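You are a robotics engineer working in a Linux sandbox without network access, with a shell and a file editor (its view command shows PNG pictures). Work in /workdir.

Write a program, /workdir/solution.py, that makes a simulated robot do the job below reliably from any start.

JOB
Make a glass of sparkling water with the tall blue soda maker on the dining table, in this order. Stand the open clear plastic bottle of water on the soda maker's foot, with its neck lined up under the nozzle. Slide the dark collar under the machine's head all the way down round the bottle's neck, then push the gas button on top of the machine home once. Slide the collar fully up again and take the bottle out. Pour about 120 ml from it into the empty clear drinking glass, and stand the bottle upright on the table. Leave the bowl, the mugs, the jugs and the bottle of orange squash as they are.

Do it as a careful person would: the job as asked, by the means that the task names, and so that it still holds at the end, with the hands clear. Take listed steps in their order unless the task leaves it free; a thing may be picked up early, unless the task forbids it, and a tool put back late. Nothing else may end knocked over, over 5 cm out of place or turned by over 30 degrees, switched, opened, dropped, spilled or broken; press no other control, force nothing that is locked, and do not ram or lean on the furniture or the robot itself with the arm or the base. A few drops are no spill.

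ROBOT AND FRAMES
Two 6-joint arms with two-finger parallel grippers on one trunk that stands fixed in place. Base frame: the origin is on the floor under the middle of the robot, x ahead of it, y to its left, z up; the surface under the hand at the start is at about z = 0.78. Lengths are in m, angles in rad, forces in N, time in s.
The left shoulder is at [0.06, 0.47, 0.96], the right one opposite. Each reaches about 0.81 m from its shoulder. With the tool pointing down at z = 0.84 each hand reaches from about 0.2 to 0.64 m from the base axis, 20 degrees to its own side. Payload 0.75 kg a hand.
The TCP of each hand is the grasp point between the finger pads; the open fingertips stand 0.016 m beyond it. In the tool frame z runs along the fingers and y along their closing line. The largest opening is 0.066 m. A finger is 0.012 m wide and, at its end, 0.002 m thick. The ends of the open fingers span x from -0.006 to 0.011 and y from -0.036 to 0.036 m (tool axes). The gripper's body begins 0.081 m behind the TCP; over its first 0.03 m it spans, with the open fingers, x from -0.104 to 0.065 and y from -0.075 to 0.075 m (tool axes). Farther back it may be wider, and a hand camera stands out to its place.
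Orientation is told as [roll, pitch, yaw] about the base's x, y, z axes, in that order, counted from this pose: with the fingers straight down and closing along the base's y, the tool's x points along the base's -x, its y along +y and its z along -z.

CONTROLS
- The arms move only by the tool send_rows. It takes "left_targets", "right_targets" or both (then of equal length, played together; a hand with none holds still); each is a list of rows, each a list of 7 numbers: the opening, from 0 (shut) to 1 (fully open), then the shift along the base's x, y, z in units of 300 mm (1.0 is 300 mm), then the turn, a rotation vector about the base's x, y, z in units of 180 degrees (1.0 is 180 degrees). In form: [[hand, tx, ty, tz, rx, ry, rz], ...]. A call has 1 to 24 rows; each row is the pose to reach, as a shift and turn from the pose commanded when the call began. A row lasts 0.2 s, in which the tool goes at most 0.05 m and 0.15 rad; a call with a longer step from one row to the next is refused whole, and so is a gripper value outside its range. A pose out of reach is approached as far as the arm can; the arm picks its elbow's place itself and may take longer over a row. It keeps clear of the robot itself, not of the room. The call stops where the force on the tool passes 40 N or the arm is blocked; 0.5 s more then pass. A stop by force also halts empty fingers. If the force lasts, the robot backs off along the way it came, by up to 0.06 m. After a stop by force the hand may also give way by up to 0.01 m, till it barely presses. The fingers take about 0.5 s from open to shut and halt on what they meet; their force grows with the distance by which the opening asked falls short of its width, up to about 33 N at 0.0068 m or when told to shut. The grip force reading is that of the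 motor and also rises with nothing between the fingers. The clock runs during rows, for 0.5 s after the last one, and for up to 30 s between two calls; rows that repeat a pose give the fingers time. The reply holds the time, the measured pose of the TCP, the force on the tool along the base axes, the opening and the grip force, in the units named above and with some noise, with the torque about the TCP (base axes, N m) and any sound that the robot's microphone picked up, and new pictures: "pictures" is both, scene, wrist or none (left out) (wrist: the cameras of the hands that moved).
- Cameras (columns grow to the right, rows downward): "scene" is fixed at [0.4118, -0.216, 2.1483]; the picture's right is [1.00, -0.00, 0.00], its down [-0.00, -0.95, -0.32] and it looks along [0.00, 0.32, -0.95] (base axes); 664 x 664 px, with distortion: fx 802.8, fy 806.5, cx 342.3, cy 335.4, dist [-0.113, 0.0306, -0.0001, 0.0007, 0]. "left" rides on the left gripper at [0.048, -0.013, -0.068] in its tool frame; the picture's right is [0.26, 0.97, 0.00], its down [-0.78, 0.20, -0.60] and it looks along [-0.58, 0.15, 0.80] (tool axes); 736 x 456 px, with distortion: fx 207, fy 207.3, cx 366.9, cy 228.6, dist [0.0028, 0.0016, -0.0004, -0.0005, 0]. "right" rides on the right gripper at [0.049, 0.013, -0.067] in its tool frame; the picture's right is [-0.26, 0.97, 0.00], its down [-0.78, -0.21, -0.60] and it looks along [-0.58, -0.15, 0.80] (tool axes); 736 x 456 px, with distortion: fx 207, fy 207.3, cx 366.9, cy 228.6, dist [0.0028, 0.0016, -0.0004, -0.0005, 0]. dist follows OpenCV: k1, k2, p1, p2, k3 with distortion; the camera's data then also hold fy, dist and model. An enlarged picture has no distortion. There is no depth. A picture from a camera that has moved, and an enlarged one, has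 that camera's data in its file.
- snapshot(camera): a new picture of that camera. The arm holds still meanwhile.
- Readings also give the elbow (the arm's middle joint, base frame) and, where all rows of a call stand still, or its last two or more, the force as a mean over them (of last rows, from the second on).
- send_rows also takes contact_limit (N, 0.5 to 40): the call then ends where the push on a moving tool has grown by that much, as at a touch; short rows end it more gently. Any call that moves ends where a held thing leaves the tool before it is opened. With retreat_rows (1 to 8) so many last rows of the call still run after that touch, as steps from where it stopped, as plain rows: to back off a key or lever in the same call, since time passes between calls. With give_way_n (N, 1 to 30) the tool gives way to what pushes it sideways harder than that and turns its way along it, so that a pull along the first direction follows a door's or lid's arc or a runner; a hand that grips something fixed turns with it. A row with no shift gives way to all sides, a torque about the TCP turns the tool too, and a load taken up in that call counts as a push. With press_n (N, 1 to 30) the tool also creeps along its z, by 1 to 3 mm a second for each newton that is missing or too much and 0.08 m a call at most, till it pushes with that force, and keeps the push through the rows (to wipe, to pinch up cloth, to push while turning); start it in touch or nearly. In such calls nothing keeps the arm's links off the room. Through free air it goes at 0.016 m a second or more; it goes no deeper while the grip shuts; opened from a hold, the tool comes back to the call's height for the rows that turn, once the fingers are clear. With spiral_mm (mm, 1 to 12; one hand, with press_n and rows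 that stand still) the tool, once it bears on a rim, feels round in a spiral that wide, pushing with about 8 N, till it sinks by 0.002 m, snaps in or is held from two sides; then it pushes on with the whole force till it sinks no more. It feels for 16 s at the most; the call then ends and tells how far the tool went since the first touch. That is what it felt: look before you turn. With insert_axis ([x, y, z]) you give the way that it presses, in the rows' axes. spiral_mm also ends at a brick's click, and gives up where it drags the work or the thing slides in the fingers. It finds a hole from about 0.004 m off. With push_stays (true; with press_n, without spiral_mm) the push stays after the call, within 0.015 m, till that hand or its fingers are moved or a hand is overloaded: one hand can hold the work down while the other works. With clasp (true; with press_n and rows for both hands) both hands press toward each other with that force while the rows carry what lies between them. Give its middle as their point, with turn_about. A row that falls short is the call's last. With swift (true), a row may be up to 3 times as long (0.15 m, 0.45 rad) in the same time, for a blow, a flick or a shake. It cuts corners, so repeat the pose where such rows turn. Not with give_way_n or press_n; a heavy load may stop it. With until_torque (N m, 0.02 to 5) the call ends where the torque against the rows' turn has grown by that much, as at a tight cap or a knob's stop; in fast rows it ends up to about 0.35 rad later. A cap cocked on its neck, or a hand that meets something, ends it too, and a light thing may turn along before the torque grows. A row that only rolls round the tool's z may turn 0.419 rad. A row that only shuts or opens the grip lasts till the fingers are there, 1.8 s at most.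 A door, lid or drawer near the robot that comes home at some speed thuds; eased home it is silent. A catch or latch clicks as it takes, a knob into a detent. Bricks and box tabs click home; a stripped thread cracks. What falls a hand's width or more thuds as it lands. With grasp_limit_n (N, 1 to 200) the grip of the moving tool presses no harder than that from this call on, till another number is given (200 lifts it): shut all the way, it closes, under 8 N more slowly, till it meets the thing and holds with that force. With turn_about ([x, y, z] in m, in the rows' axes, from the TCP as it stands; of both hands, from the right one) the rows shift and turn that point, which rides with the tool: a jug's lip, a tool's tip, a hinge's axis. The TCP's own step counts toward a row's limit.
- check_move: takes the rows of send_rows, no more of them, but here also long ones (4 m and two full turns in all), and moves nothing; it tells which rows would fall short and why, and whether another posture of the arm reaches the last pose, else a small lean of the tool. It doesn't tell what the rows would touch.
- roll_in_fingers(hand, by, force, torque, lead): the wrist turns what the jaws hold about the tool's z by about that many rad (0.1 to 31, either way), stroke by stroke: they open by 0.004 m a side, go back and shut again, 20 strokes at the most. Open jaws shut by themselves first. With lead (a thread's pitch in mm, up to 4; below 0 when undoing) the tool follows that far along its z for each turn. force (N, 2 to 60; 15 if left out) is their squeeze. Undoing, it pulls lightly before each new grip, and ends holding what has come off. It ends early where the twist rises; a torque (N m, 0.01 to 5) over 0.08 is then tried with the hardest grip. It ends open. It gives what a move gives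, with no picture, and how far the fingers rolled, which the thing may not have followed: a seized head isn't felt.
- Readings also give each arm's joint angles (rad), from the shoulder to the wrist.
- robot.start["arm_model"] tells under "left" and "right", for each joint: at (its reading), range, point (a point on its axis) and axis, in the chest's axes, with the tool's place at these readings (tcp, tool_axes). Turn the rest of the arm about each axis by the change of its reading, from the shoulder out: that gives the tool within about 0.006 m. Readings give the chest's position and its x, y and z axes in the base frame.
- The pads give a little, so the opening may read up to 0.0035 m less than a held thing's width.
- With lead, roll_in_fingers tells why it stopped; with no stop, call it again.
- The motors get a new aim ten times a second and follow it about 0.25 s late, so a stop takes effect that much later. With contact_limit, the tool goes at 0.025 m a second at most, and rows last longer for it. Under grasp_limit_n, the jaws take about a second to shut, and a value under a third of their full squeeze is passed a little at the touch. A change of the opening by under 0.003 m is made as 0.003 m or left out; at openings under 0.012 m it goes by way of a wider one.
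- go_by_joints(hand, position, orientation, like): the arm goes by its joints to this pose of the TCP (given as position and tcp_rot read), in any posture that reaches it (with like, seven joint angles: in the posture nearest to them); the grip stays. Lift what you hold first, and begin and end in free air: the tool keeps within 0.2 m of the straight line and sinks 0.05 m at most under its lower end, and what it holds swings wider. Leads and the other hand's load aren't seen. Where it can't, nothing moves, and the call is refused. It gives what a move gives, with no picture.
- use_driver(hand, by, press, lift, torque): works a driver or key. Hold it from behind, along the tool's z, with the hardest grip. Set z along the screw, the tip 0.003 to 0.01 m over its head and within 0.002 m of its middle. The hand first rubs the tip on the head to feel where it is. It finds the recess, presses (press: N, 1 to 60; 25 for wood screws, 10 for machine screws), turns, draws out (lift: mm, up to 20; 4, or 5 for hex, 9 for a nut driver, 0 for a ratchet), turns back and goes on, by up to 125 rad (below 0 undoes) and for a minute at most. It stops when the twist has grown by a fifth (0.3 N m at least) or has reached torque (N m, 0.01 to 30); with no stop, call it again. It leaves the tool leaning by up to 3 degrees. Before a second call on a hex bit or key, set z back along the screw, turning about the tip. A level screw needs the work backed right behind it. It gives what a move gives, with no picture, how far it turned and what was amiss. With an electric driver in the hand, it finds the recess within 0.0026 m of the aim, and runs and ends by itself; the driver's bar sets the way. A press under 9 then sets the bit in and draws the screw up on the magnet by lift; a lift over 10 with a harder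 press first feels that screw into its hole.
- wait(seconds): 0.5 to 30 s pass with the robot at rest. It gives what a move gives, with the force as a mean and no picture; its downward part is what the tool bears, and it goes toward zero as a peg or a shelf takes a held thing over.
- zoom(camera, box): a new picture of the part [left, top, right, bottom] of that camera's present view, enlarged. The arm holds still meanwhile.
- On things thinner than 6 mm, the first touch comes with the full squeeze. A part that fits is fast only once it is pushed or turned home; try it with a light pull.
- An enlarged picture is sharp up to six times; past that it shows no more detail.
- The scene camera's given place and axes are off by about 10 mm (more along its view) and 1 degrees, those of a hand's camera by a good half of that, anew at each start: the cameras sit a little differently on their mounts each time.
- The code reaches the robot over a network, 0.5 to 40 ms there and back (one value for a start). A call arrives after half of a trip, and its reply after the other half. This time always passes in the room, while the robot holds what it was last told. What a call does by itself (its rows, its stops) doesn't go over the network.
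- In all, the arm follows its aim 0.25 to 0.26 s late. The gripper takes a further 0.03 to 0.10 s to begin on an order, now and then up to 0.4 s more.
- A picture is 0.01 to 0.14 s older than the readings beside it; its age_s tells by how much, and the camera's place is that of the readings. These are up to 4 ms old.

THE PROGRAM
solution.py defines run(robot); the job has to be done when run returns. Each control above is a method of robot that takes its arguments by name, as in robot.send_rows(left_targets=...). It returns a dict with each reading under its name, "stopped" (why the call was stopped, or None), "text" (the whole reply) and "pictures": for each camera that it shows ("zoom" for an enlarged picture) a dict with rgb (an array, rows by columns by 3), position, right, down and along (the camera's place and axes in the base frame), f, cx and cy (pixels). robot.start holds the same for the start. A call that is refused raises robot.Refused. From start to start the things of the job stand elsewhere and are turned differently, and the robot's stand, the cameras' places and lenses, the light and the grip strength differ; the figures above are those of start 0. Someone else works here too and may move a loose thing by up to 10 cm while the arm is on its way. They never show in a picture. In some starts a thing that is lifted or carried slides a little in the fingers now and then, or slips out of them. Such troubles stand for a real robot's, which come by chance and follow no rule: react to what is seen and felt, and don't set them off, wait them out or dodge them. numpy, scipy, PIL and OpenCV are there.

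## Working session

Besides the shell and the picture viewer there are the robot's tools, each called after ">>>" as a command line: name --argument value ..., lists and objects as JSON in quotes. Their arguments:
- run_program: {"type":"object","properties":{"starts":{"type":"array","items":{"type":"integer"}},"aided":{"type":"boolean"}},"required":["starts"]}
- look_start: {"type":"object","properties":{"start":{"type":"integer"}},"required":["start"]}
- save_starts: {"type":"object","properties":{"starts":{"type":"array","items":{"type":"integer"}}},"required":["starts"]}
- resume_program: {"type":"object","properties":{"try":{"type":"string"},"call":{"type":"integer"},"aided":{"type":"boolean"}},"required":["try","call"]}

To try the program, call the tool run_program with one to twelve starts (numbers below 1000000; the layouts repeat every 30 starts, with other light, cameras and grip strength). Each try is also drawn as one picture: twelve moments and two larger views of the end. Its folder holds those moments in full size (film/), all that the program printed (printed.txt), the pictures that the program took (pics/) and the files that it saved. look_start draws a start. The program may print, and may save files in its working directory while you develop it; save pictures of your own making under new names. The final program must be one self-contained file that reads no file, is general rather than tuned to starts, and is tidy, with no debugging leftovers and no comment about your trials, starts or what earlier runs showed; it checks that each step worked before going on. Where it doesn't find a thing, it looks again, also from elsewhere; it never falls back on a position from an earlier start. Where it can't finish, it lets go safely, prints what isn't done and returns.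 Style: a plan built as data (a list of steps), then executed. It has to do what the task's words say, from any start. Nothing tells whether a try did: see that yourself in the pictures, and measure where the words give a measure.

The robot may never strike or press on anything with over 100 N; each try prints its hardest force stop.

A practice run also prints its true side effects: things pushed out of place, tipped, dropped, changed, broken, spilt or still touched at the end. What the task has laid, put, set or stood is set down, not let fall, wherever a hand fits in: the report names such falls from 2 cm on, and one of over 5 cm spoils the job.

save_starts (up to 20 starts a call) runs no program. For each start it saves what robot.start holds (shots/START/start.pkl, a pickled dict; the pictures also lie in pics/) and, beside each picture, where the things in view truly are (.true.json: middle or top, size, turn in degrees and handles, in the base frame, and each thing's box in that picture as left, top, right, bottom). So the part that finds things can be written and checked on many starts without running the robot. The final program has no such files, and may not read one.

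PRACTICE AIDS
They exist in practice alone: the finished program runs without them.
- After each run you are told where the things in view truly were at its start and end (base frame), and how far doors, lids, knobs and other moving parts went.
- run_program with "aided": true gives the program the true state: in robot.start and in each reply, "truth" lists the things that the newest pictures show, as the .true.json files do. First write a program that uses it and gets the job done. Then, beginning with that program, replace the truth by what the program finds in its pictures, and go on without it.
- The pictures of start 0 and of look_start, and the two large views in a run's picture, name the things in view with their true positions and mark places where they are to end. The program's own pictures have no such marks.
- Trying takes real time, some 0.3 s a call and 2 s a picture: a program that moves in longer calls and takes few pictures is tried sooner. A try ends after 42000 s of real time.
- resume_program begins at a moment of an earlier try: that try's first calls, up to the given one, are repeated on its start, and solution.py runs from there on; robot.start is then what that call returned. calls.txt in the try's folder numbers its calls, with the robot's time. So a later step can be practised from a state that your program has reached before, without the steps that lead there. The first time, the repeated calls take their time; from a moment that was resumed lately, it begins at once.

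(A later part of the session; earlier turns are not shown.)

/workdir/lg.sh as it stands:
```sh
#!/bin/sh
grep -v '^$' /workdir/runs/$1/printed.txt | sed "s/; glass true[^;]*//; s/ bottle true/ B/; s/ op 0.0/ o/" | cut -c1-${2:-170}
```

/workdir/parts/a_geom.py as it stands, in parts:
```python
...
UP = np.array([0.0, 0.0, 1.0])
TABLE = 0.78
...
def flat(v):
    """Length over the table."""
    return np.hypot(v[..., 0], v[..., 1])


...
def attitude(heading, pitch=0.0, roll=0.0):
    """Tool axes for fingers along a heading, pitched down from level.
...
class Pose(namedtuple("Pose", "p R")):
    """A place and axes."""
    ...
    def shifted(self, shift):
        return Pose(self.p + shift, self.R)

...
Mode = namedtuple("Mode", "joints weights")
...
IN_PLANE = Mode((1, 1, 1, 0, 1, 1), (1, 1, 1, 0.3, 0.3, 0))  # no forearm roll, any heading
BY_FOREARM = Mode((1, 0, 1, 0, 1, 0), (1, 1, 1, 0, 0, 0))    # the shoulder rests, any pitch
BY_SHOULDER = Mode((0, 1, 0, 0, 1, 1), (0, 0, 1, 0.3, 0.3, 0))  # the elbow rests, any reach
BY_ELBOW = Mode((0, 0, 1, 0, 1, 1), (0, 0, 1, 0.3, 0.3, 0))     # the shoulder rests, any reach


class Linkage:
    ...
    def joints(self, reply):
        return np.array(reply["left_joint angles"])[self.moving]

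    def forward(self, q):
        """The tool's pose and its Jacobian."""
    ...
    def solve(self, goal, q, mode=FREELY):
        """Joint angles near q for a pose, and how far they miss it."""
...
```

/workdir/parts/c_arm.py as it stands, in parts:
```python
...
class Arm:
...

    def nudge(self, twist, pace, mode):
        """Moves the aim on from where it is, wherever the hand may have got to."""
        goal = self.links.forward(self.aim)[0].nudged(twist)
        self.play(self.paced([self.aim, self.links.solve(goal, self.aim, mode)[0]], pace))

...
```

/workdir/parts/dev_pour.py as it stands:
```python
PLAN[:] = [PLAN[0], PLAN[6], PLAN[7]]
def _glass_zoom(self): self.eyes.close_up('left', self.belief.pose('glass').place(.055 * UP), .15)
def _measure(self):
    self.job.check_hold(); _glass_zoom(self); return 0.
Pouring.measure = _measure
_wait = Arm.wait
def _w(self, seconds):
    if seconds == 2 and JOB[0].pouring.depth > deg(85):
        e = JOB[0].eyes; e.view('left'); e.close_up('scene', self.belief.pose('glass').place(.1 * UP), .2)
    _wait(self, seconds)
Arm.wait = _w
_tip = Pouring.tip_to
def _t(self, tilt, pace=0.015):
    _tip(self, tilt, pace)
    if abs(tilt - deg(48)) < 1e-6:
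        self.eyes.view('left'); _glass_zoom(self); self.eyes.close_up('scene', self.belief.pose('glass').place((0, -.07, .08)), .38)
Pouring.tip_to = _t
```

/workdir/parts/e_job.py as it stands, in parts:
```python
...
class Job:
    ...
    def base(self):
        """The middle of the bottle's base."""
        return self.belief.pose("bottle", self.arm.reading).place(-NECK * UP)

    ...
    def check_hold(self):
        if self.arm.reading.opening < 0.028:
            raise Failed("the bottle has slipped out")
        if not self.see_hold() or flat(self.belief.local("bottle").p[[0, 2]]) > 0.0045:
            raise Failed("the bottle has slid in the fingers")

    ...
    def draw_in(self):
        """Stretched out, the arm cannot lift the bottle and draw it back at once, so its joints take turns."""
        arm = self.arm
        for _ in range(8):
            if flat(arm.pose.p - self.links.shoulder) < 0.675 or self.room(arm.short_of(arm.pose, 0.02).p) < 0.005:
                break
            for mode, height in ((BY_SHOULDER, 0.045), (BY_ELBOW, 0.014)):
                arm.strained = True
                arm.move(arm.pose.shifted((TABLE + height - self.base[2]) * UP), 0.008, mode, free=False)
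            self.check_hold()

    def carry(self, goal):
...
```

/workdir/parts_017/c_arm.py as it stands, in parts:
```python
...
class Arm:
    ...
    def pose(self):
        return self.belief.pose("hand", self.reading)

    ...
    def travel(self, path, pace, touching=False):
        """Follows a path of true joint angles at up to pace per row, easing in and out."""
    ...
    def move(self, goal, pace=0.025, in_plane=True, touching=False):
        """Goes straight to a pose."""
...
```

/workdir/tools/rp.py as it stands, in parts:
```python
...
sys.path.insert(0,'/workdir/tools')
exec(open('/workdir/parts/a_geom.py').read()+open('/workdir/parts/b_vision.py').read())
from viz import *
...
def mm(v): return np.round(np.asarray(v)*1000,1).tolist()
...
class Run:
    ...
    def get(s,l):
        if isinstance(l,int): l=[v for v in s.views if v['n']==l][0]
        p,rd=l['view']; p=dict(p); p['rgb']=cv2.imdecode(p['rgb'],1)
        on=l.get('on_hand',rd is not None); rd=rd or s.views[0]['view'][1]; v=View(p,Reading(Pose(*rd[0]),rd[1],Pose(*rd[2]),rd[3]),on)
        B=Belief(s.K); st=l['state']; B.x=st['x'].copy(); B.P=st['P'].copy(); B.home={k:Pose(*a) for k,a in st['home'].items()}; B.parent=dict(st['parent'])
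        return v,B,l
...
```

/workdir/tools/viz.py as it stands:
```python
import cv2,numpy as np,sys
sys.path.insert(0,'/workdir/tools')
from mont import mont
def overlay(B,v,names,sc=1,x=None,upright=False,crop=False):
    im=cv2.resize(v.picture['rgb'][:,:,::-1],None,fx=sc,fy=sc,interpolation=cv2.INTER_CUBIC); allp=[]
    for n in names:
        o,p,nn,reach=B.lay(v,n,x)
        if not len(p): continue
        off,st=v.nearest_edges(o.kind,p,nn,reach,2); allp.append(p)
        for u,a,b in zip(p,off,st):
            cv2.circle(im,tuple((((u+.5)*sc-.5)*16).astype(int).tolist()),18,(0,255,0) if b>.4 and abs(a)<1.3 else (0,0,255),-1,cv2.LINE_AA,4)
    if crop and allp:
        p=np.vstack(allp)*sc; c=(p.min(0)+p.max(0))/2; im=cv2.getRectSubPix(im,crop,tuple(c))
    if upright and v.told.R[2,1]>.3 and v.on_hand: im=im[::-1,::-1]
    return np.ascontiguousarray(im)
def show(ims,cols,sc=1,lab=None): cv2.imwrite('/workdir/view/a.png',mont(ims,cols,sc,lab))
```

```bash
cd /workdir; python3 - <<'E'
import sys; sys.path.insert(0,'/workdir/tools')
from rp import *
import glob
for name in ['022_start7','022_start21','023_start0']:
  R=Run(name); print(name); c=0
  for l in R.log:
    if l['k']!='view' and ('draw_in' in l['by'] or 'move<pick_up' in l['by'] or 'carry' in l['by']):
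        c+=1
        r=l['r']; q=R.K.joints(r); t,J=R.K.forward(q); w=np.r_[r['left_ft_force'],r['left_ft_torque']]
        rows=np.array(l['kw'].get('left_targets',np.zeros((1,7))))
        print(l['n'],l['by'][:22],'z',mm(t.p[2]),'r',mm(flat(t.p-R.K.shoulder)),'q',np.round(q[[1,2,4]],3),'tau',np.round((J.T@w)[[0,1,2,4]],1),'F',np.round(w[:3]),round(np.linalg.norm(w[:3])),'rows',len(rows),mm(rows[-1,1:4]*.3),(r['stopped'] or '')[:18])
        if c>7: break
K=R.K
for r in np.arange(.5,.76,.025):
    q,_=K.solve(Pose(K.shoulder+[r,0,.06],attitude(0)),np.array([0,.5,1.5,0,-.5,0]),IN_PLANE); J=K.forward(q)[1]; M=np.linalg.inv(J.T)[:3]
    print(round(r,3),np.round(q[[1,2,4]],2),np.round(M[[0,2]][:,[1,2,4]],1).tolist(),'worst',np.round(M@[0,16*r/.74,0,0,3.3,0]))
E
```

```text
022_start7
69 move<pick_up<seat_bott z 1016.3 r 656.5 q [ 0.55   1.611 -0.583] tau [-0.1 10.3  7.   2.8] F [  0.   1. -16.] 17 rows 7 [0.8, 0.6, 40.0] 
72 move<settle<carry<seat z 1017.0 r 654.5 q [ 0.543  1.621 -0.586] tau [-0.3  8.8  1.4  2.6] F [ 11. -20. -11.] 25 rows 3 [-5.2, 2.8, -3.2] 
73 move<settle<carry<seat z 1024.2 r 653.1 q [ 0.532  1.625 -0.595] tau [-1.2  8.8  2.1  2.3] F [ 11. -16. -12.] 22 rows 2 [-0.2, 0.7, 4.9] 
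74 move<carry<seat_bottle z 1019.2 r 581.8 q [ 0.354  1.953 -0.735] tau [0.7 7.9 1.6 2.7] F [ 10. -15. -11.] 21 rows 9 [34.4, 105.8, -13.5] 
76 move<carry<seat_bottle z 1021.7 r 523.5 q [ 0.206  2.187 -0.822] tau [1.2 7.5 1.4 2.8] F [ 11. -13. -11.] 20 rows 9 [32.8, 106.2, -4.9] 
245 move<pick_up<take_out z 1017.2 r 568.5 q [ 0.314  2.007 -0.723] tau [-1.1  9.1  6.6  2.9] F [  1.   2. -17.] 17 rows 4 [0.3, -4.0, 21.2] 
266 move<carry<pour z 1016.4 r 399.5 q [-0.11   2.635 -0.935] tau [0.4 6.1 1.4 2.8] F [ 11.  -9. -12.] 19 rows 9 [-29.7, 111.0, -14.8] 
268 move<carry<pour z 1012.3 r 321.0 q [-0.368  2.892 -0.93 ] tau [0.2 5.6 2.1 2.8] F [ 13.  -7. -16.] 22 rows 9 [-24.9, 106.8, -11.4] 
022_start21
28 move<pick_up<seat_bott z 1017.9 r 643.9 q [ 0.518  1.674 -0.628] tau [-0.1  9.9  6.8  2.8] F [ -0.   1. -16.] 16 rows 10 [-3.5, 2.7, 69.6] 
31 move<settle<carry<seat z 1014.1 r 646.0 q [ 0.527  1.665 -0.618] tau [ 0.9 -0.5  3.8 -0.1] F [-16.  12.  -2.] 20 rows 4 [9.5, -1.7, -37.4] 
32 move<settle<carry<seat z 1009.2 r 647.5 q [ 0.539  1.66  -0.621] tau [ 0.2 -0.8  3.4  0.3] F [-14.  12.   0.] 18 rows 2 [1.2, -0.3, -3.6] 
33 move<carry<seat_bottle z 1010.2 r 558.1 q [ 0.312  2.056 -0.785] tau [-0.8  8.4  1.6  2.9] F [ 14. -12. -13.] 22 rows 10 [-95.8, 37.4, 15.6] 
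35 move<carry<seat_bottle z 1009.1 r 527.5 q [ 0.241  2.178 -0.833] tau [1.1 7.8 1.4 2.8] F [ 11. -13. -12.] 21 rows 4 [-1.6, 41.6, -4.8] 
86 move<pick_up<seat_bott z 1012.7 r 601.7 q [ 0.407  1.868 -0.679] tau [-0.8 10.2  7.3  3.2] F [  0.   2. -18.] 18 rows 7 [-1.5, -2.2, 44.0] 
305 move<pick_up<take_out z 1017.4 r 556.6 q [ 0.279  2.053 -0.723] tau [-0.3  5.9  4.1  1.9] F [  1.   0. -11.] 11 rows 3 [0.4, 1.1, 13.6] 
353 move<pick_up<take_out z 1015.7 r 514.3 q [ 0.183  2.222 -0.803] tau [-0.8  8.9  6.9  3.3] F [  1.   1. -18.] 18 rows 4 [2.9, -2.8, 20.6] 
023_start0
31 move<pick_up<pour z 1016.2 r 572.1 q [ 0.326  1.993 -0.723] tau [-0.8  8.9  6.8  2.9] F [  0.   2. -16.] 17 rows 6 [-0.5, 1.5, 33.1] 
34 move<settle<carry<pour z 1020.1 r 569.9 q [ 0.314  2.    -0.723] tau [-0.9  7.4  0.7  2.3] F [ 11. -15. -10.] 22 rows 3 [-5.5, 4.6, -1.9] 
35 move<carry<pour z 1021.2 r 514.4 q [ 0.176  2.22  -0.808] tau [0.7 7.1 1.  2.6] F [ 10. -14. -11.] 20 rows 8 [30.5, 89.2, -4.7] 
37 move<carry<pour z 1021.8 r 465.7 q [ 0.052  2.4   -0.864] tau [0.5 6.6 1.1 2.6] F [ 11. -11. -11.] 19 rows 8 [22.4, 88.0, -4.5] 
39 move<carry<pour z 1020.6 r 436.9 q [-0.033  2.499 -0.859] tau [-0.3  5.6  0.6  2.2] F [ 13.  -7. -10.] 18 rows 8 [27.8, 86.1, -6.8] 
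41 move<carry<pour z 1019.8 r 428.2 q [-0.047  2.532 -0.888] tau [ 0.1 -1.6 -1.7 -0.5] F [ 1. -0.  5.] 5 rows 9 [32.5, 86.2, -11.3] 
43 move<carry<pour z 1023.1 r 491.2 q [ 0.117  2.307 -0.843] tau [-0.4 -0.3  3.9  0.1] F [-14.   6.  -2.] 15 rows 6 [63.5, -23.9, 8.4] 
135 move<carry<stand_bottl z 1022.3 r 415.9 q [-0.087  2.573 -0.895] tau [-0.7  5.3  0.3  2.3] F [15. -4. -9.] 18 rows 7 [-82.7, 4.4, -3.1] 
0.5 [ 0.15  2.28 -0.86] [[2.4, -3.8, 1.3], [-2.8, -0.8, 3.6]] worst [ 31.  -0. -19.]
0.525 [ 0.21  2.18 -0.83] [[2.4, -3.9, 1.5], [-2.6, -0.7, 3.3]] worst [ 32.  -0. -19.]
0.55 [ 0.27  2.08 -0.79] [[2.4, -4.0, 1.6], [-2.4, -0.7, 3.1]] worst [ 34.  -0. -19.]
0.575 [ 0.34  1.98 -0.75] [[2.5, -4.2, 1.7], [-2.3, -0.7, 2.9]] worst [ 36.  -0. -19.]
0.6 [ 0.4   1.87 -0.7 ] [[2.5, -4.4, 1.9], [-2.1, -0.7, 2.8]] worst [ 39.  -0. -18.]
0.625 [ 0.46  1.76 -0.65] [[2.6, -4.6, 2.0], [-2.0, -0.7, 2.6]] worst [ 42.  -0. -18.]
0.65 [ 0.53  1.64 -0.6 ] [[2.7, -4.9, 2.2], [-1.9, -0.7, 2.5]] worst [ 46.  -0. -18.]
0.675 [ 0.6   1.51 -0.54] [[2.9, -5.3, 2.5], [-1.7, -0.7, 2.4]] worst [ 50.  -0. -17.]
0.7 [ 0.67  1.37 -0.48] [[3.1, -5.9, 2.8], [-1.6, -0.7, 2.3]] worst [ 57.  -0. -17.]
0.725 [ 0.76  1.22 -0.4 ] [[3.5, -6.7, 3.2], [-1.5, -0.8, 2.3]] worst [ 66.  -0. -16.]
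0.75 [ 0.85  1.03 -0.31] [[4.2, -8.1, 3.9], [-1.4, -0.9, 2.2]] worst [ 81.  -0. -15.]
```

```bash
cd /workdir; python3 - <<'E'
def sub(f,a,b):
    s=open(f).read(); assert s.count(a)==1,(f,a,s.count(a)); open(f,'w').write(s.replace(a,b))
sub('parts/a_geom.py','''BY_SHOULDER = Mode((0, 1, 0, 0, 1, 1), (0, 0, 1, 0.3, 0.3, 0))  # the elbow rests, any reach
BY_ELBOW = Mode((0, 0, 1, 0, 1, 1), (0, 0, 1, 0.3, 0.3, 0))     # the shoulder rests, any reach
''','')
sub('parts/c_arm.py','''    def nudge(self, twist, pace, mode):
''','''    def hoist(self, rise):
        """Goes up mainly by the shoulder, or down mainly by the elbow, and keeps the hand's pitch."""
        shares = np.array([0, 1, 0.1, 0, -1.1, 0] if rise > 0 else [0, 0.05, 1, 0, -1.05, 0])
        lever = self.links.forward(self.joints)[1][2] @ shares
        self.travel([self.joints, self.joints + shares * rise / lever], 0.01)

    def nudge(self, twist, pace, mode):
''')
sub('parts/e_job.py','''        """Stretched out, the arm cannot lift the bottle and draw it back at once, so its joints take turns."""
''','''        """Stretched out, the arm cannot draw the bottle back on the level: it lifts it and lowers it inwards."""
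''')
sub('parts/e_job.py','''            for mode, height in ((BY_SHOULDER, 0.045), (BY_ELBOW, 0.014)):
                arm.strained = True
                arm.move(arm.pose.shifted((TABLE + height - self.base[2]) * UP), 0.008, mode, free=False)
            self.check_hold()
''','''            for height in (0.045, 0.045, 0.012):
                if abs(TABLE + height - self.base[2]) > 0.01:
                    arm.hoist(TABLE + height - self.base[2])
            self.check_hold()
''')
E
./build.sh dev_log.py dev_after.py dev_pour.py;  python3 tools/mock.py 6 | grep  "draw_in\|Done\|Try"
python3 - <<'E'
import sys; sys.path.insert(0,'/workdir/tools')
from rp import *
for name in ['023_start0','023_start2']:
    R=Run(name); print([(l['n'],l['by'][:14],l['on_hand']) for l in R.views if 'pour' in l['by'] or 'AFTER' in l['by']][-60:])
E
```

```text
Done: find the soda maker, the bottle and the glass.
34 t38 hoist<draw_in<pick_up<pour [-70.1, -287.6, 314.5] F[0, 0, 0] pitch -4.4 roll 4.4 op 0.0342
35 t39 hoist<draw_in<pick_up<pour [-80.4, -275.1, 264.2] F[0, 0, 0] pitch -4.7 roll 4.7 op 0.0342
36 t41 hoist<draw_in<pick_up<pour [-91.0, -262.3, 229.4] F[0, 0, 0] pitch -4.6 roll 4.6 op 0.0342
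38 t43 hoist<draw_in<pick_up<pour [-94.3, -258.3, 292.5] F[0, 0, 0] pitch -7.1 roll 7.1 op 0.0342
39 t45 hoist<draw_in<pick_up<pour [-102.0, -248.9, 235.0] F[0, 0, 0] pitch -5.0 roll 5.0 op 0.0342
Done: pour 120 ml into the glass.
Done: stand the bottle on the table.
[(12, 'close_up<locat', False), (17, 'close_up<locat', False), (18, 'look<reach_nec', True), (23, 'close_up<locat', False), (24, 'look<reach_nec', True), (28, 'look<confirm<r', True), (32, 'look<see_hold<', True), (33, 'close_up<locat', False), (36, 'look<see_hold<', True), (38, 'look<see_hold<', True), (40, 'look<see_hold<', True), (42, 'look<see_hold<', True), (44, 'look<see_hold<', True), (47, 'look<see_hold<', True), (49, '_t<pour', True), (50, 'close_up<_glas', True), (51, 'close_up<_t<po', False), (52, 'look<see_hold<', True), (54, 'look<see_hold<', True), (55, 'look<see_hold<', True), (56, 'close_up<_glas', True), (65, 'look<see_hold<', True), (66, 'close_up<_glas', True), (75, 'look<see_hold<', True), (76, 'close_up<_glas', True), (81, '_w<draught<fil', True), (82, 'close_up<_w<dr', False), (86, 'look<see_hold<', True), (87, 'close_up<_glas', True), (92, '_w<draught<fil', True), (93, 'close_up<_w<dr', False), (97, 'look<see_hold<', True), (98, 'close_up<_glas', True), (103, '_w<draught<fil', True), (104, 'close_up<_w<dr', False), (108, 'look<see_hold<', True), (109, 'close_up<_glas', True), (115, '_w<draught<fil', True), (116, 'close_up<_w<dr', False), (120, 'look<see_hold<', True), (121, 'close_up<_glas', True), (126, '_w<draught<fil', True), (127, 'close_up<_w<dr', False), (131, 'look<see_hold<', True), (132, 'close_up<_glas', True), (158, 'close_up<locat', False), (159, 'close_up<AFTER', False), (162, 'look<AFTER', True), (163, 'close_up<AFTER', True)]
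[(12, 'close_up<locat', False), (17, 'close_up<locat', False), (18, 'look<reach_nec', True), (22, 'close_up<locat', False), (23, 'look<reach_nec', True), (27, 'look<confirm<r', True), (31, 'look<see_hold<', True), (32, 'close_up<locat', False), (34, 'look<see_hold<', True), (36, 'look<see_hold<', True), (39, 'look<see_hold<', True), (41, '_t<pour', True), (42, 'close_up<_glas', True), (43, 'close_up<_t<po', False), (44, 'look<see_hold<', True), (46, 'look<see_hold<', True), (47, 'look<see_hold<', True), (48, 'close_up<_glas', True), (57, 'look<see_hold<', True), (58, 'close_up<_glas', True), (67, 'look<see_hold<', True), (68, 'close_up<_glas', True), (73, '_w<draught<fil', True), (74, 'close_up<_w<dr', False), (78, 'look<see_hold<', True), (79, 'close_up<_glas', True), (84, '_w<draught<fil', True), (85, 'close_up<_w<dr', False), (89, 'look<see_hold<', True), (90, 'close_up<_glas', True), (96, '_w<draught<fil', True), (97, 'close_up<_w<dr', False), (101, 'look<see_hold<', True), (102, 'close_up<_glas', True), (107, '_w<draught<fil', True), (108, 'close_up<_w<dr', False), (112, 'look<see_hold<', True), (113, 'close_up<_glas', True), (118, '_w<draught<fil', True), (119, 'close_up<_w<dr', False), (123, 'look<see_hold<', True), (124, 'close_up<_glas', True), (153, 'close_up<locat', False), (154, 'close_up<AFTER', False), (157, 'look<AFTER', True), (158, 'close_up<AFTER', True)]
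```

>>> run_program --starts '[6,10,17,21]' --aided true

```text
start 6: the program ran to its end; ended at 174 s after 172 calls; force stops 11, the hardest at 40 N; side effects: soda bottle is still touched; picture: runs/024_start6/film.png
truly, at the start (base frame, m): soda bottle middle [0.526, -0.095, 0.894], turned -114.0 degrees; soda maker's seat top [0.59, 0.2, 0.795], turned -90.0 degrees; soda maker collar middle [0.585, 0.2, 1.15], slid to 0.0006 (shut 0.0, open 0.095); soda maker gas button middle [0.61, 0.2, 1.236], slid to -0.0 (shut 0.0, open 0.004); juice glass middle [0.391, 0.236, 0.828], turned -104.0 degrees; dining table top [0.44, -0.08, 0.78], turned 90.0 degrees
truly, at the end (base frame, m): soda bottle middle [0.499, -0.028, 0.897], turned -114.0 degrees; soda maker's seat top [0.59, 0.2, 0.795], turned -90.0 degrees; soda maker collar middle [0.585, 0.2, 1.15], slid to 0.0006 (shut 0.0, open 0.095); soda maker gas button middle [0.61, 0.2, 1.236], slid to -0.0 (shut 0.0, open 0.004); juice glass middle [0.391, 0.236, 0.828], turned -104.0 degrees; dining table top [0.44, -0.08, 0.78], turned 90.0 degrees; wet lettuce leaf middle [0.689, -0.092, 0.792], turned -82.0 degrees; wet lettuce leaf middle [0.689, -0.137, 0.792], turned -80.0 degrees; green side plate middle [0.69, -0.13, 0.792], turned 90.0 degrees; soda maker middle [0.625, 0.2, 1.006], turned -90.0 degrees; wet lettuce leaf middle [0.69, -0.176, 0.794], turned -89.0 degrees; lid middle [0.87, -0.07, 1.058], turned -90.0 degrees; bottle of squash middle [0.87, -0.07, 0.921], turned -90.0 degrees; salad spinner lid middle [0.708, -0.36, 0.909], turned to -0.0 degrees (shut 0.0, open 105.0); salad spinner basket middle [0.71, -0.36, 0.828], turned to -0.0 degrees (shut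 0.0, open 360.0); salad spinner middle [0.718, -0.36, 0.844], turned -90.0 degrees
truly, parts that move: soda maker collar slides from 0 (shut) to 95 (open) mm: 0.6 at the start, 0.6 to 0.6 on the way, 0.6 at the end; soda maker gas button slides from 0 (shut) to 4 (open) mm: -0 at the start, -0 to -0 on the way, -0 at the end; salad spinner lid turns from 0 (shut) to 105 (open) degrees: -0 at the start, -0 to -0 on the way, -0 at the end; salad spinner basket turns from 0 (shut) to 360 (open) degrees: -0 at the start, -0 to -0 on the way, -0 at the end; salad spinner crank turns from 0 (shut) to 360 (open) degrees: -0 at the start, -0 to -0 on the way, -0 at the end
olution.py", line 1470, in AFTER
    arm.rise(h, deg(35))
    ~~~~~~~~^^^^^^^^^^^^
  File "solution.py", line 784, in rise
    self.swing(self.solve(self.level(point, pitch), np.array([-heading, -0.3, 2.5, 0, pitch - 0.7, 0])))
    ~~~~~~~~~~^^^^^^^^^^^^^^^^^^^^^^^^^^^^^^^^^^^^^^^^^^^^^^^^^^^^^^^^^^^^^^^^^^^^^^^^^^^^^^^^^^^^^^^^^^
  File "solution.py", line 709, in swing
    self.send(aim, self.robot.go_by_joints(hand="left", position=goal.p.tolist(),
    ~~~~~~~~~^^^^^^^^^^^^^^^^^^^^^^^^^^^^^^^^^^^^^^^^^^^^^^^^^^^^^^^^^^^^^^^^^^^^
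                                           orientation=angles.tolist(), like=like.tolist()))
                                           ^^^^^^^^^^^^^^^^^^^^^^^^^^^^^^^^^^^^^^^^^^^^^^^^^
  File "solution.py", line 666, in send
    raise Failed(reply["stopped"] or "a place is out of reach")
<run_path>.Failed: stopped (left hand): the force on the tool passed its limit at 40 N (the readings are from after the stop); the commanded pose is now the measured one

start 10: the program ran to its end; ended at 216 s after 216 calls; force stops 4, the hardest at 40 N; side effects: none; picture: runs/024_start10/film.png
truly, at the start (base frame, m): soda bottle middle [0.495, -0.121, 0.894], turned 3.0 degrees; soda maker's seat top [0.59, 0.2, 0.795], turned -90.0 degrees; soda maker collar middle [0.585, 0.2, 1.15], slid to 0.0006 (shut 0.0, open 0.095); soda maker gas button middle [0.61, 0.2, 1.236], slid to -0.0 (shut 0.0, open 0.004); juice glass middle [0.444, 0.412, 0.828], turned 83.0 degrees; dining table top [0.44, -0.08, 0.78], turned 90.0 degrees
truly, at the end (base frame, m): soda bottle middle [0.523, -0.145, 0.894], turned 3.0 degrees; soda maker's seat top [0.59, 0.2, 0.795], turned -90.0 degrees; soda maker collar middle [0.585, 0.2, 1.15], slid to 0.0006 (shut 0.0, open 0.095); soda maker gas button middle [0.61, 0.2, 1.236], slid to -0.0 (shut 0.0, open 0.004); juice glass middle [0.444, 0.412, 0.828], turned 83.0 degrees; dining table top [0.44, -0.08, 0.78], turned 90.0 degrees; soda maker middle [0.625, 0.2, 1.006], turned -90.0 degrees; breakfast bowl middle [0.67, 0.43, 0.81], turned 90.0 degrees
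truly, parts that move: soda maker collar slides from 0 (shut) to 95 (open) mm: 0.6 at the start, 0.6 to 0.6 on the way, 0.6 at the end; soda maker gas button slides from 0 (shut) to 4 (open) mm: -0 at the start, -0 to -0 on the way, -0 at the end; salad spinner lid turns from 0 (shut) to 105 (open) degrees: -0 at the start, -0 to -0 on the way, -0 at the end; salad spinner basket turns from 0 (shut) to 360 (open) degrees: -0 at the start, -0 to -0 on the way, -0 at the end; salad spinner crank turns from 0 (shut) to 360 (open) degrees: -0 at the start, -0 to -0 on the way, -0 at the end
207 t210 swing<rise<recover [-203.9, 108.4, 338.8] F[8, -5, 1] pitch 4.8 roll 2.7 op 0.0659
   209 look () -> 1.0 [0.65, 0.83] bottle true [-67.0, -345.0, 114.0] tilt 0 err [-3.2, 3.7, 1.4]; glass true [-146.0, 212.0, 48.0] tilt 0 err [-0.2, -0.9, -0.4]; collar 0.0006/-0.0000
Not done: pour 120 ml into the glass; stand the bottle on the table.
   210 locate ('glass',) -> 1.0 [0.99, 0.99, 0.99] bottle true [-67.0, -345.0, 114.0] tilt 0 err [-3.2, 3.7, 1.4]; glass true [-146.0, 212.0, 48.0] tilt 0 err [-0.2, -1.0, -0.4]; collar 0.0006/-0.0000
212 t212 swing<rise<AFTER [-228.3, 76.1, 366.6] F[-7, 6, -11] pitch 34.8 roll 33.8 op 0.0659
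213 t215 move<AFTER [-286.0, 115.4, 187.5] F[0, 0, 8] pitch 50.6 roll 49.5 op 0.0659
   214 look () -> 1.0 [0.78] bottle true [-67.0, -345.0, 114.0] tilt 0 err [-2.8, 3.4, 1.4]; glass true [-146.0, 212.0, 48.0] tilt 0 err [-0.5, -1.2, -0.4]; collar 0.0006/-0.0000
216 t216 swing<rise<AFTER [-173.2, 213.7, 365.8] F[-10, 1, -10] pitch 35.2 roll 33.4 op 0.0659

start 17: the program ran to its end; ended at 178 s after 151 calls; force stops 0; side effects: none; picture: runs/024_start17/film.png
truly, at the start (base frame, m): soda bottle middle [0.375, 0.045, 0.894], turned 84.0 degrees; soda maker's seat top [0.59, 0.3, 0.795], turned -90.0 degrees; soda maker collar middle [0.585, 0.3, 1.15], slid to 0.0006 (shut 0.0, open 0.095); soda maker gas button middle [0.61, 0.3, 1.236], slid to -0.0 (shut 0.0, open 0.004); juice glass middle [0.431, 0.339, 0.828], turned 31.0 degrees; dining table top [0.44, 0.02, 0.78], turned 90.0 degrees; soda maker middle [0.625, 0.3, 1.006], turned -90.0 degrees
truly, at the end (base frame, m): soda bottle middle [0.426, 0.174, 0.894], turned 96.0 degrees; soda maker's seat top [0.59, 0.3, 0.795], turned -90.0 degrees; soda maker collar middle [0.585, 0.3, 1.15], slid to 0.0006 (shut 0.0, open 0.095); soda maker gas button middle [0.61, 0.3, 1.236], slid to -0.0 (shut 0.0, open 0.004); juice glass middle [0.431, 0.339, 0.828], turned 31.0 degrees; dining table top [0.44, 0.02, 0.78], turned 90.0 degrees; soda maker middle [0.625, 0.3, 1.006], turned -90.0 degrees
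truly, parts that move: soda maker collar slides from 0 (shut) to 95 (open) mm: 0.6 at the start, 0.6 to 0.6 on the way, 0.6 at the end; soda maker gas button slides from 0 (shut) to 4 (open) mm: -0 at the start, -0 to -0 on the way, -0 at the end
tand_bottle [-265.2, -40.4, 331.9] F[4, -2, -12] pitch 5.4 roll 6.1 op 0.0659
   144 locate ('bottle',) -> 1.0 [0.75, 0.75, 0.75] base [-164.0, -129.5, 0.1] bottle true [-164.0, -126.0, 114.0] tilt 0 err [-0.1, -3.4, 0.1]; glass true [-159.0, 39.0, 48.0] tilt 0 err [-0.7, -3.4, -0.6]; collar 0.0006/-0.0000
Done: stand the bottle on the table.
   145 locate ('glass',) -> 0.0 [0.39, 0.03, 0.12] bottle true [-164.0, -126.0, 114.0] tilt 0 err [-0.1, -3.4, 0.1]; glass true [-159.0, 39.0, 48.0] tilt 0 err [-0.7, -3.4, -0.6]; collar 0.0006/-0.0000
147 t174 swing<rise<AFTER [-296.7, -71.6, 366.9] F[-5, 8, -10] pitch 35.1 roll 35.4 op 0.0659
148 t176 move<AFTER [-332.2, -36.8, 187.6] F[0, 1, 9] pitch 50.2 roll 50.6 op 0.0659
   149 look () -> 1.0 [0.61] bottle true [-164.0, -126.0, 114.0] tilt 0 err [-0.6, -3.4, 0.1]; glass true [-159.0, 39.0, 48.0] tilt 0 err [-1.4, -3.3, -0.6]; collar 0.0006/-0.0000
151 t178 swing<rise<AFTER [-213.4, 53.0, 357.1] F[3, -3, -10] pitch 36.6 roll 37.2 op 0.0659

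start 21: the program ran to its end; ended at 186 s after 161 calls; force stops 0; side effects: none; picture: runs/024_start21/film.png
truly, at the start (base frame, m): soda bottle middle [0.538, 0.042, 0.894], turned -53.0 degrees; soda maker's seat top [0.59, 0.2, 0.795], turned -90.0 degrees; soda maker collar middle [0.585, 0.2, 1.15], slid to 0.0006 (shut 0.0, open 0.095); soda maker gas button middle [0.61, 0.2, 1.236], slid to -0.0 (shut 0.0, open 0.004); juice glass middle [0.525, 0.362, 0.828], turned 166.0 degrees; dining table top [0.44, -0.08, 0.78], turned 90.0 degrees
truly, at the end (base frame, m): soda bottle middle [0.413, 0.074, 0.894], turned -61.0 degrees; soda maker's seat top [0.59, 0.2, 0.795], turned -90.0 degrees; soda maker collar middle [0.585, 0.2, 1.15], slid to 0.0006 (shut 0.0, open 0.095); soda maker gas button middle [0.61, 0.2, 1.236], slid to -0.0 (shut 0.0, open 0.004); juice glass middle [0.525, 0.362, 0.828], turned 166.0 degrees; dining table top [0.44, -0.08, 0.78], turned 90.0 degrees; soda maker middle [0.625, 0.2, 1.006], turned -90.0 degrees; breakfast bowl middle [0.67, 0.43, 0.81], turned 90.0 degrees
truly, parts that move: soda maker collar slides from 0 (shut) to 95 (open) mm: 0.6 at the start, 0.6 to 0.6 on the way, 0.6 at the end; soda maker gas button slides from 0 (shut) to 4 (open) mm: -0 at the start, -0 to -0 on the way, -0 at the end; salad spinner lid turns from 0 (shut) to 105 (open) degrees: -0 at the start, -0 to -0 on the way, -0 at the end
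nd_bottle [-298.1, 16.7, 333.1] F[3, -2, -11] pitch 5.2 roll 6.4 op 0.0659
   154 locate ('bottle',) -> 1.0 [0.69, 0.69, 0.34] base [-182.8, -131.0, 0.1] bottle true [-177.0, -126.0, 114.0] tilt 0 err [-5.8, -5.0, 0.1]; glass true [-65.0, 162.0, 48.0] tilt 0 err [-15.5, -1.7, -0.3]; collar 0.0006/-0.0000
Done: stand the bottle on the table.
   155 locate ('glass',) -> 1.0 [0.72, 0.72, 0.71] bottle true [-177.0, -126.0, 114.0] tilt 0 err [-5.8, -5.1, 0.1]; glass true [-65.0, 162.0, 48.0] tilt 0 err [-15.5, -1.7, -0.4]; collar 0.0006/-0.0000
157 t183 swing<rise<AFTER [-200.5, 187.7, 367.1] F[-9, 0, -10] pitch 34.9 roll 36.1 op 0.0659
158 t185 move<AFTER [-186.6, 187.0, 188.1] F[0, -2, 8] pitch 50.7 roll 51.9 op 0.0659
   159 look () -> 1.0 [0.83] bottle true [-177.0, -126.0, 114.0] tilt 0 err [-6.3, -4.8, 0.2]; glass true [-65.0, 162.0, 48.0] tilt 0 err [-16.0, -1.5, -0.4]; collar 0.0006/-0.0000
161 t186 swing<rise<AFTER [-195.5, 188.8, 357.7] F[3, 2, -8] pitch 36.7 roll 37.9 op 0.0659
```

```bash
cd /workdir; cat > tools/t_far.py <<'E'
import sys; sys.path.insert(0,'/workdir/tools')
from rp import *
for name in sys.argv[1:]:
  R=Run(name); print(name); c=0
  for l in R.log:
    if l['k']!='view' and ('draw_in' in l['by'] or 'set_grip<pick_up' in l['by'] or 'move<pick_up' in l['by'] or 'carry' in l['by']):
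        c+=1
        r=l['r']; q=R.K.joints(r); t,J=R.K.forward(q); w=np.r_[r['left_ft_force'],r['left_ft_torque']]
        rows=np.array(l['kw'].get('left_targets',np.zeros((1,7))))
        print(l['n'],l['by'][:22],'z',mm(t.p[2]),'r',mm(flat(t.p-R.K.shoulder)),'q',np.round(q[[1,2,4]],3),'tau',np.round((J.T@w)[[1,2,4]],1),'F',np.round(w[:3]),'rows',len(rows),mm(rows[-1,1:4]*.3),(r['stopped'] or '')[:18])
        if c>22: break
E
python3 tools/t_far.py 024_start6 024_start10;  ./lg.sh 024_start6 200 | sed 's/; collar.*//; s/the force on the tool passed its limit.*/FORCE/' | sed -n 27,50p;  ./lg.sh 024_start10 200 | sed 's/; collar.*//; s/the force on the tool passed its limit.*/FORCE/' | grep "Try"
```

```text
024_start6
30 set_grip<pick_up<pour z 997.4 r 733.2 q [ 0.819  1.173 -0.414] tau [ 0.6 -2.2 -0.3] F [ 11. -12.  -0.] rows 4 [0.0, 0.0, 0.0] 
31 hoist<draw_in<pick_up< z 997.1 r 733.7 q [ 0.805  1.161 -0.332] tau [-0.4  0.   0.2] F [-1.  1.  1.] rows 8 [-5.1, 5.2, 61.3] stopped in row 8 (
35 move<settle<carry<pour z 1000.3 r 730.9 q [ 0.792  1.18  -0.346] tau [ 0.5 -0.6  0.2] F [ 3. -5.  0.] rows 7 [-12.4, 3.7, 75.0] stopped in row 7 (
73 set_grip<pick_up<pour z 999.1 r 741.1 q [ 0.845  1.115 -0.38 ] tau [ 1.2 -2.1  0.2] F [ 15. -15.  -0.] rows 4 [0.0, 0.0, 0.0] 
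74 hoist<draw_in<pick_up< z 998.8 r 742.1 q [ 0.834  1.098 -0.297] tau [-1.  -0.4  0.1] F [-0.  0.  2.] rows 8 [-4.9, 4.7, 63.9] stopped in row 8 (
78 move<settle<carry<pour z 1009.5 r 743.8 q [ 0.824  1.075 -0.258] tau [16.9  8.   3.7] F [ 14. -14. -22.] rows 7 [-6.9, 0.6, 83.0] 
79 move<settle<carry<pour z 1009.5 r 743.3 q [ 0.822  1.079 -0.26 ] tau [-0.2 -1.  -0.1] F [ 4. -5.  1.] rows 2 [-5.1, 4.5, 12.5] stopped in row 2 (
126 set_grip<pick_up<pour z 997.7 r 752.6 q [ 0.892  1.026 -0.335] tau [-3.2 -2.9 -0.6] F [ 4. -7.  5.] rows 4 [0.0, 0.0, 0.0] 
127 hoist<draw_in<pick_up< z 997.6 r 754.2 q [ 0.887  1.005 -0.265] tau [-0.5  0.7  0.4] F [-5.  4.  1.] rows 11 [-7.2, 7.6, 98.6] stopped in row 11 
165 set_grip<pick_up<pour z 997.9 r 756.0 q [ 0.904  0.997 -0.312] tau [ 0.6 -2.2 -0.3] F [ 14. -14.  -0.] rows 4 [0.0, 0.0, 0.0] 
166 hoist<draw_in<pick_up< z 998.4 r 757.2 q [ 0.897  0.977 -0.239] tau [-0.   0.7  0.5] F [-4.  2.  0.] rows 8 [-5.7, 5.4, 64.7] stopped in row 8 (
024_start10
30 set_grip<pick_up<pour z 1008.7 r 725.9 q [ 0.796  1.222 -0.503] tau [ 0.7 -1.9 -0.2] F [  9. -12.  -1.] rows 4 [0.0, 0.0, 0.0] 
31 hoist<draw_in<pick_up< z 1008.8 r 727.7 q [ 0.784  1.206 -0.422] tau [ 0.4 -0.5  0.5] F [ 4. -5.  1.] rows 8 [-5.0, 5.8, 68.5] stopped in row 8 (
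104 set_grip<pick_up<pour z 1013.8 r 735.9 q [ 0.833  1.15  -0.494] tau [ 2.  -1.8  0.2] F [ 13. -16.  -2.] rows 4 [0.0, 0.0, 0.0] 
105 hoist<draw_in<pick_up< z 1014.7 r 737.8 q [ 0.82   1.134 -0.412] tau [-0.5 -0.1  0. ] F [-0.  1.  1.] rows 8 [-4.6, 6.2, 64.4] stopped in row 8 (
144 set_grip<pick_up<pour z 1006.3 r 744.5 q [ 0.883  1.089 -0.497] tau [-3.2  1.3 -1.2] F [-16.  22.   2.] rows 4 [0.0, 0.0, 0.0] 
145 hoist<draw_in<pick_up< z 1005.8 r 746.5 q [ 0.873  1.075 -0.424] tau [ 0.2 -0.3  0.5] F [ 2. -4.  1.] rows 11 [-6.2, 9.3, 92.7] stopped in row 11 
189 set_grip<pick_up<pour z 1008.7 r 755.1 q [ 0.909  1.005 -0.405] tau [ 1.5 -1.1  0.3] F [ 10. -14.  -1.] rows 4 [0.0, 0.0, 0.0] 
190 hoist<draw_in<pick_up< z 1008.0 r 756.6 q [ 0.901  0.99  -0.335] tau [-0.5 -0.2  0.3] F [ 0. -0.  1.] rows 8 [-5.9, 6.3, 66.4] stopped in row 8 (
29 t28 move<settle<reach_neck<pick_up<pour [-72.4, -294.8, 218.6] F[16, -19, -5] pitch -0.0 roll 3.7 o66
30 t30 set_grip<pick_up<pour [-71.3, -294.0, 218.8] F[11, -12, 0] pitch -0.0 roll 4.1 o354
31 t32 hoist<draw_in<pick_up<pour [-71.5, -294.6, 218.9] F[-1, 1, 1] pitch 3.1 roll 5.1 o35 !! stopped in row 8 (left hand): FORCE
Trying to pour 120 ml into the glass: stopped in row 8 (left hand): FORCE
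   32 look ('bottle',) -> 1.0 [0.0, 0.74] base [-78.6, -292.8, 2.4] held [-1.3, 0.4, -0.4] [0.6, -1.5] lean [1.9, -0.4] B [-64.0, -294.0, 114.0] tilt 0 err [-10.8, 0.5, 2.3]
33 t34 move<settle<set_down<recover [-71.5, -290.6, 218.8] F[-15, 17, 0] pitch 2.9 roll 5.1 o35 !! stopped in row 6 (left hand): FORCE
   34 locate ('glass',) -> 1.0 [0.94, 0.95, 0.94] held [-1.3, 0.4, -0.4] [0.6, -1.5] lean [1.9, -0.2] B [-64.0, -291.0, 114.0] tilt 0 err [-10.9, 1.1, 2.2]
35 t36 move<settle<carry<pour [-75.0, -294.4, 221.4] F[3, -5, 0] pitch 2.7 roll 4.3 o35 !! stopped in row 7 (left hand): FORCE
Trying to pour 120 ml into the glass: stopped in row 7 (left hand): FORCE
36 t38 move<set_down<recover [-74.2, -293.7, 222.2] F[-6, 7, -2] pitch 2.4 roll 4.1 o35
37 t39 move<push<set_down<recover [-74.3, -293.9, 223.2] F[-1, 0, -4] pitch 2.2 roll 3.8 o35
38 t40 push<set_down<recover [-74.3, -294.0, 225.9] F[0, -2, -2] pitch 1.3 roll 3.3 o35
39 t40 push<set_down<recover [-74.5, -294.0, 227.5] F[1, -2, 1] pitch 0.8 roll 3.1 o35
40 t41 push<set_down<recover [-74.7, -294.1, 227.6] F[2, -4, 2] pitch 0.5 roll 3.0 o35
41 t42 push<set_down<recover [-74.8, -294.0, 223.7] F[3, -4, 2] pitch 0.5 roll 3.0 o35
42 t43 push<set_down<recover [-74.5, -294.4, 220.3] F[0, 1, 2] pitch 0.4 roll 2.9 o35
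43 t44 push<set_down<recover [-74.8, -294.2, 220.2] F[-1, 0, 4] pitch -0.0 roll 2.8 o35
44 t45 push<set_down<recover [-74.9, -294.0, 220.2] F[3, -4, 5] pitch -0.5 roll 2.8 o35
45 t46 set_grip<let_go<set_down<recover [-74.6, -293.4, 220.1] F[-5, 4, -5] pitch -0.6 roll 2.9 o35
46 t48 set_grip<let_go<set_down<recover [-74.0, -293.5, 221.6] F[-3, 3, -3] pitch -0.9 roll 2.9 o66
47 t49 move<glide<let_go<set_down<recover [-85.4, -279.7, 241.8] F[14, -18, -5] pitch -3.1 roll 3.7 o66
48 t50 move<glide<let_go<set_down<recover [-99.3, -259.9, 222.1] F[13, -14, -6] pitch -0.9 roll 3.5 o66
49 t52 move<glide<let_go<set_down<recover [-112.0, -246.7, 220.7] F[13, -14, -6] pitch -1.0 roll 2.4 o66
   50 look ('bottle',) -> 1.0 [0.0, 0.55] base [-72.7, -298.1, 0.7] B [-58.0, -300.0, 114.0] tilt 0 err [-14.7, 2.1, 0.7]
Trying to pour 120 ml into the glass: stopped in row 8 (left hand): FORCE
Trying to pour 120 ml into the glass: the bottle has been moved.
Trying to pour 120 ml into the glass: the bottle is not where it was seen.
Trying to pour 120 ml into the glass: stopped in row 8 (left hand): FORCE
Trying to pour 120 ml into the glass: stopped in row 11 (left hand): FORCE
Trying to pour 120 ml into the glass: stopped in row 8 (left hand): FORCE
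```

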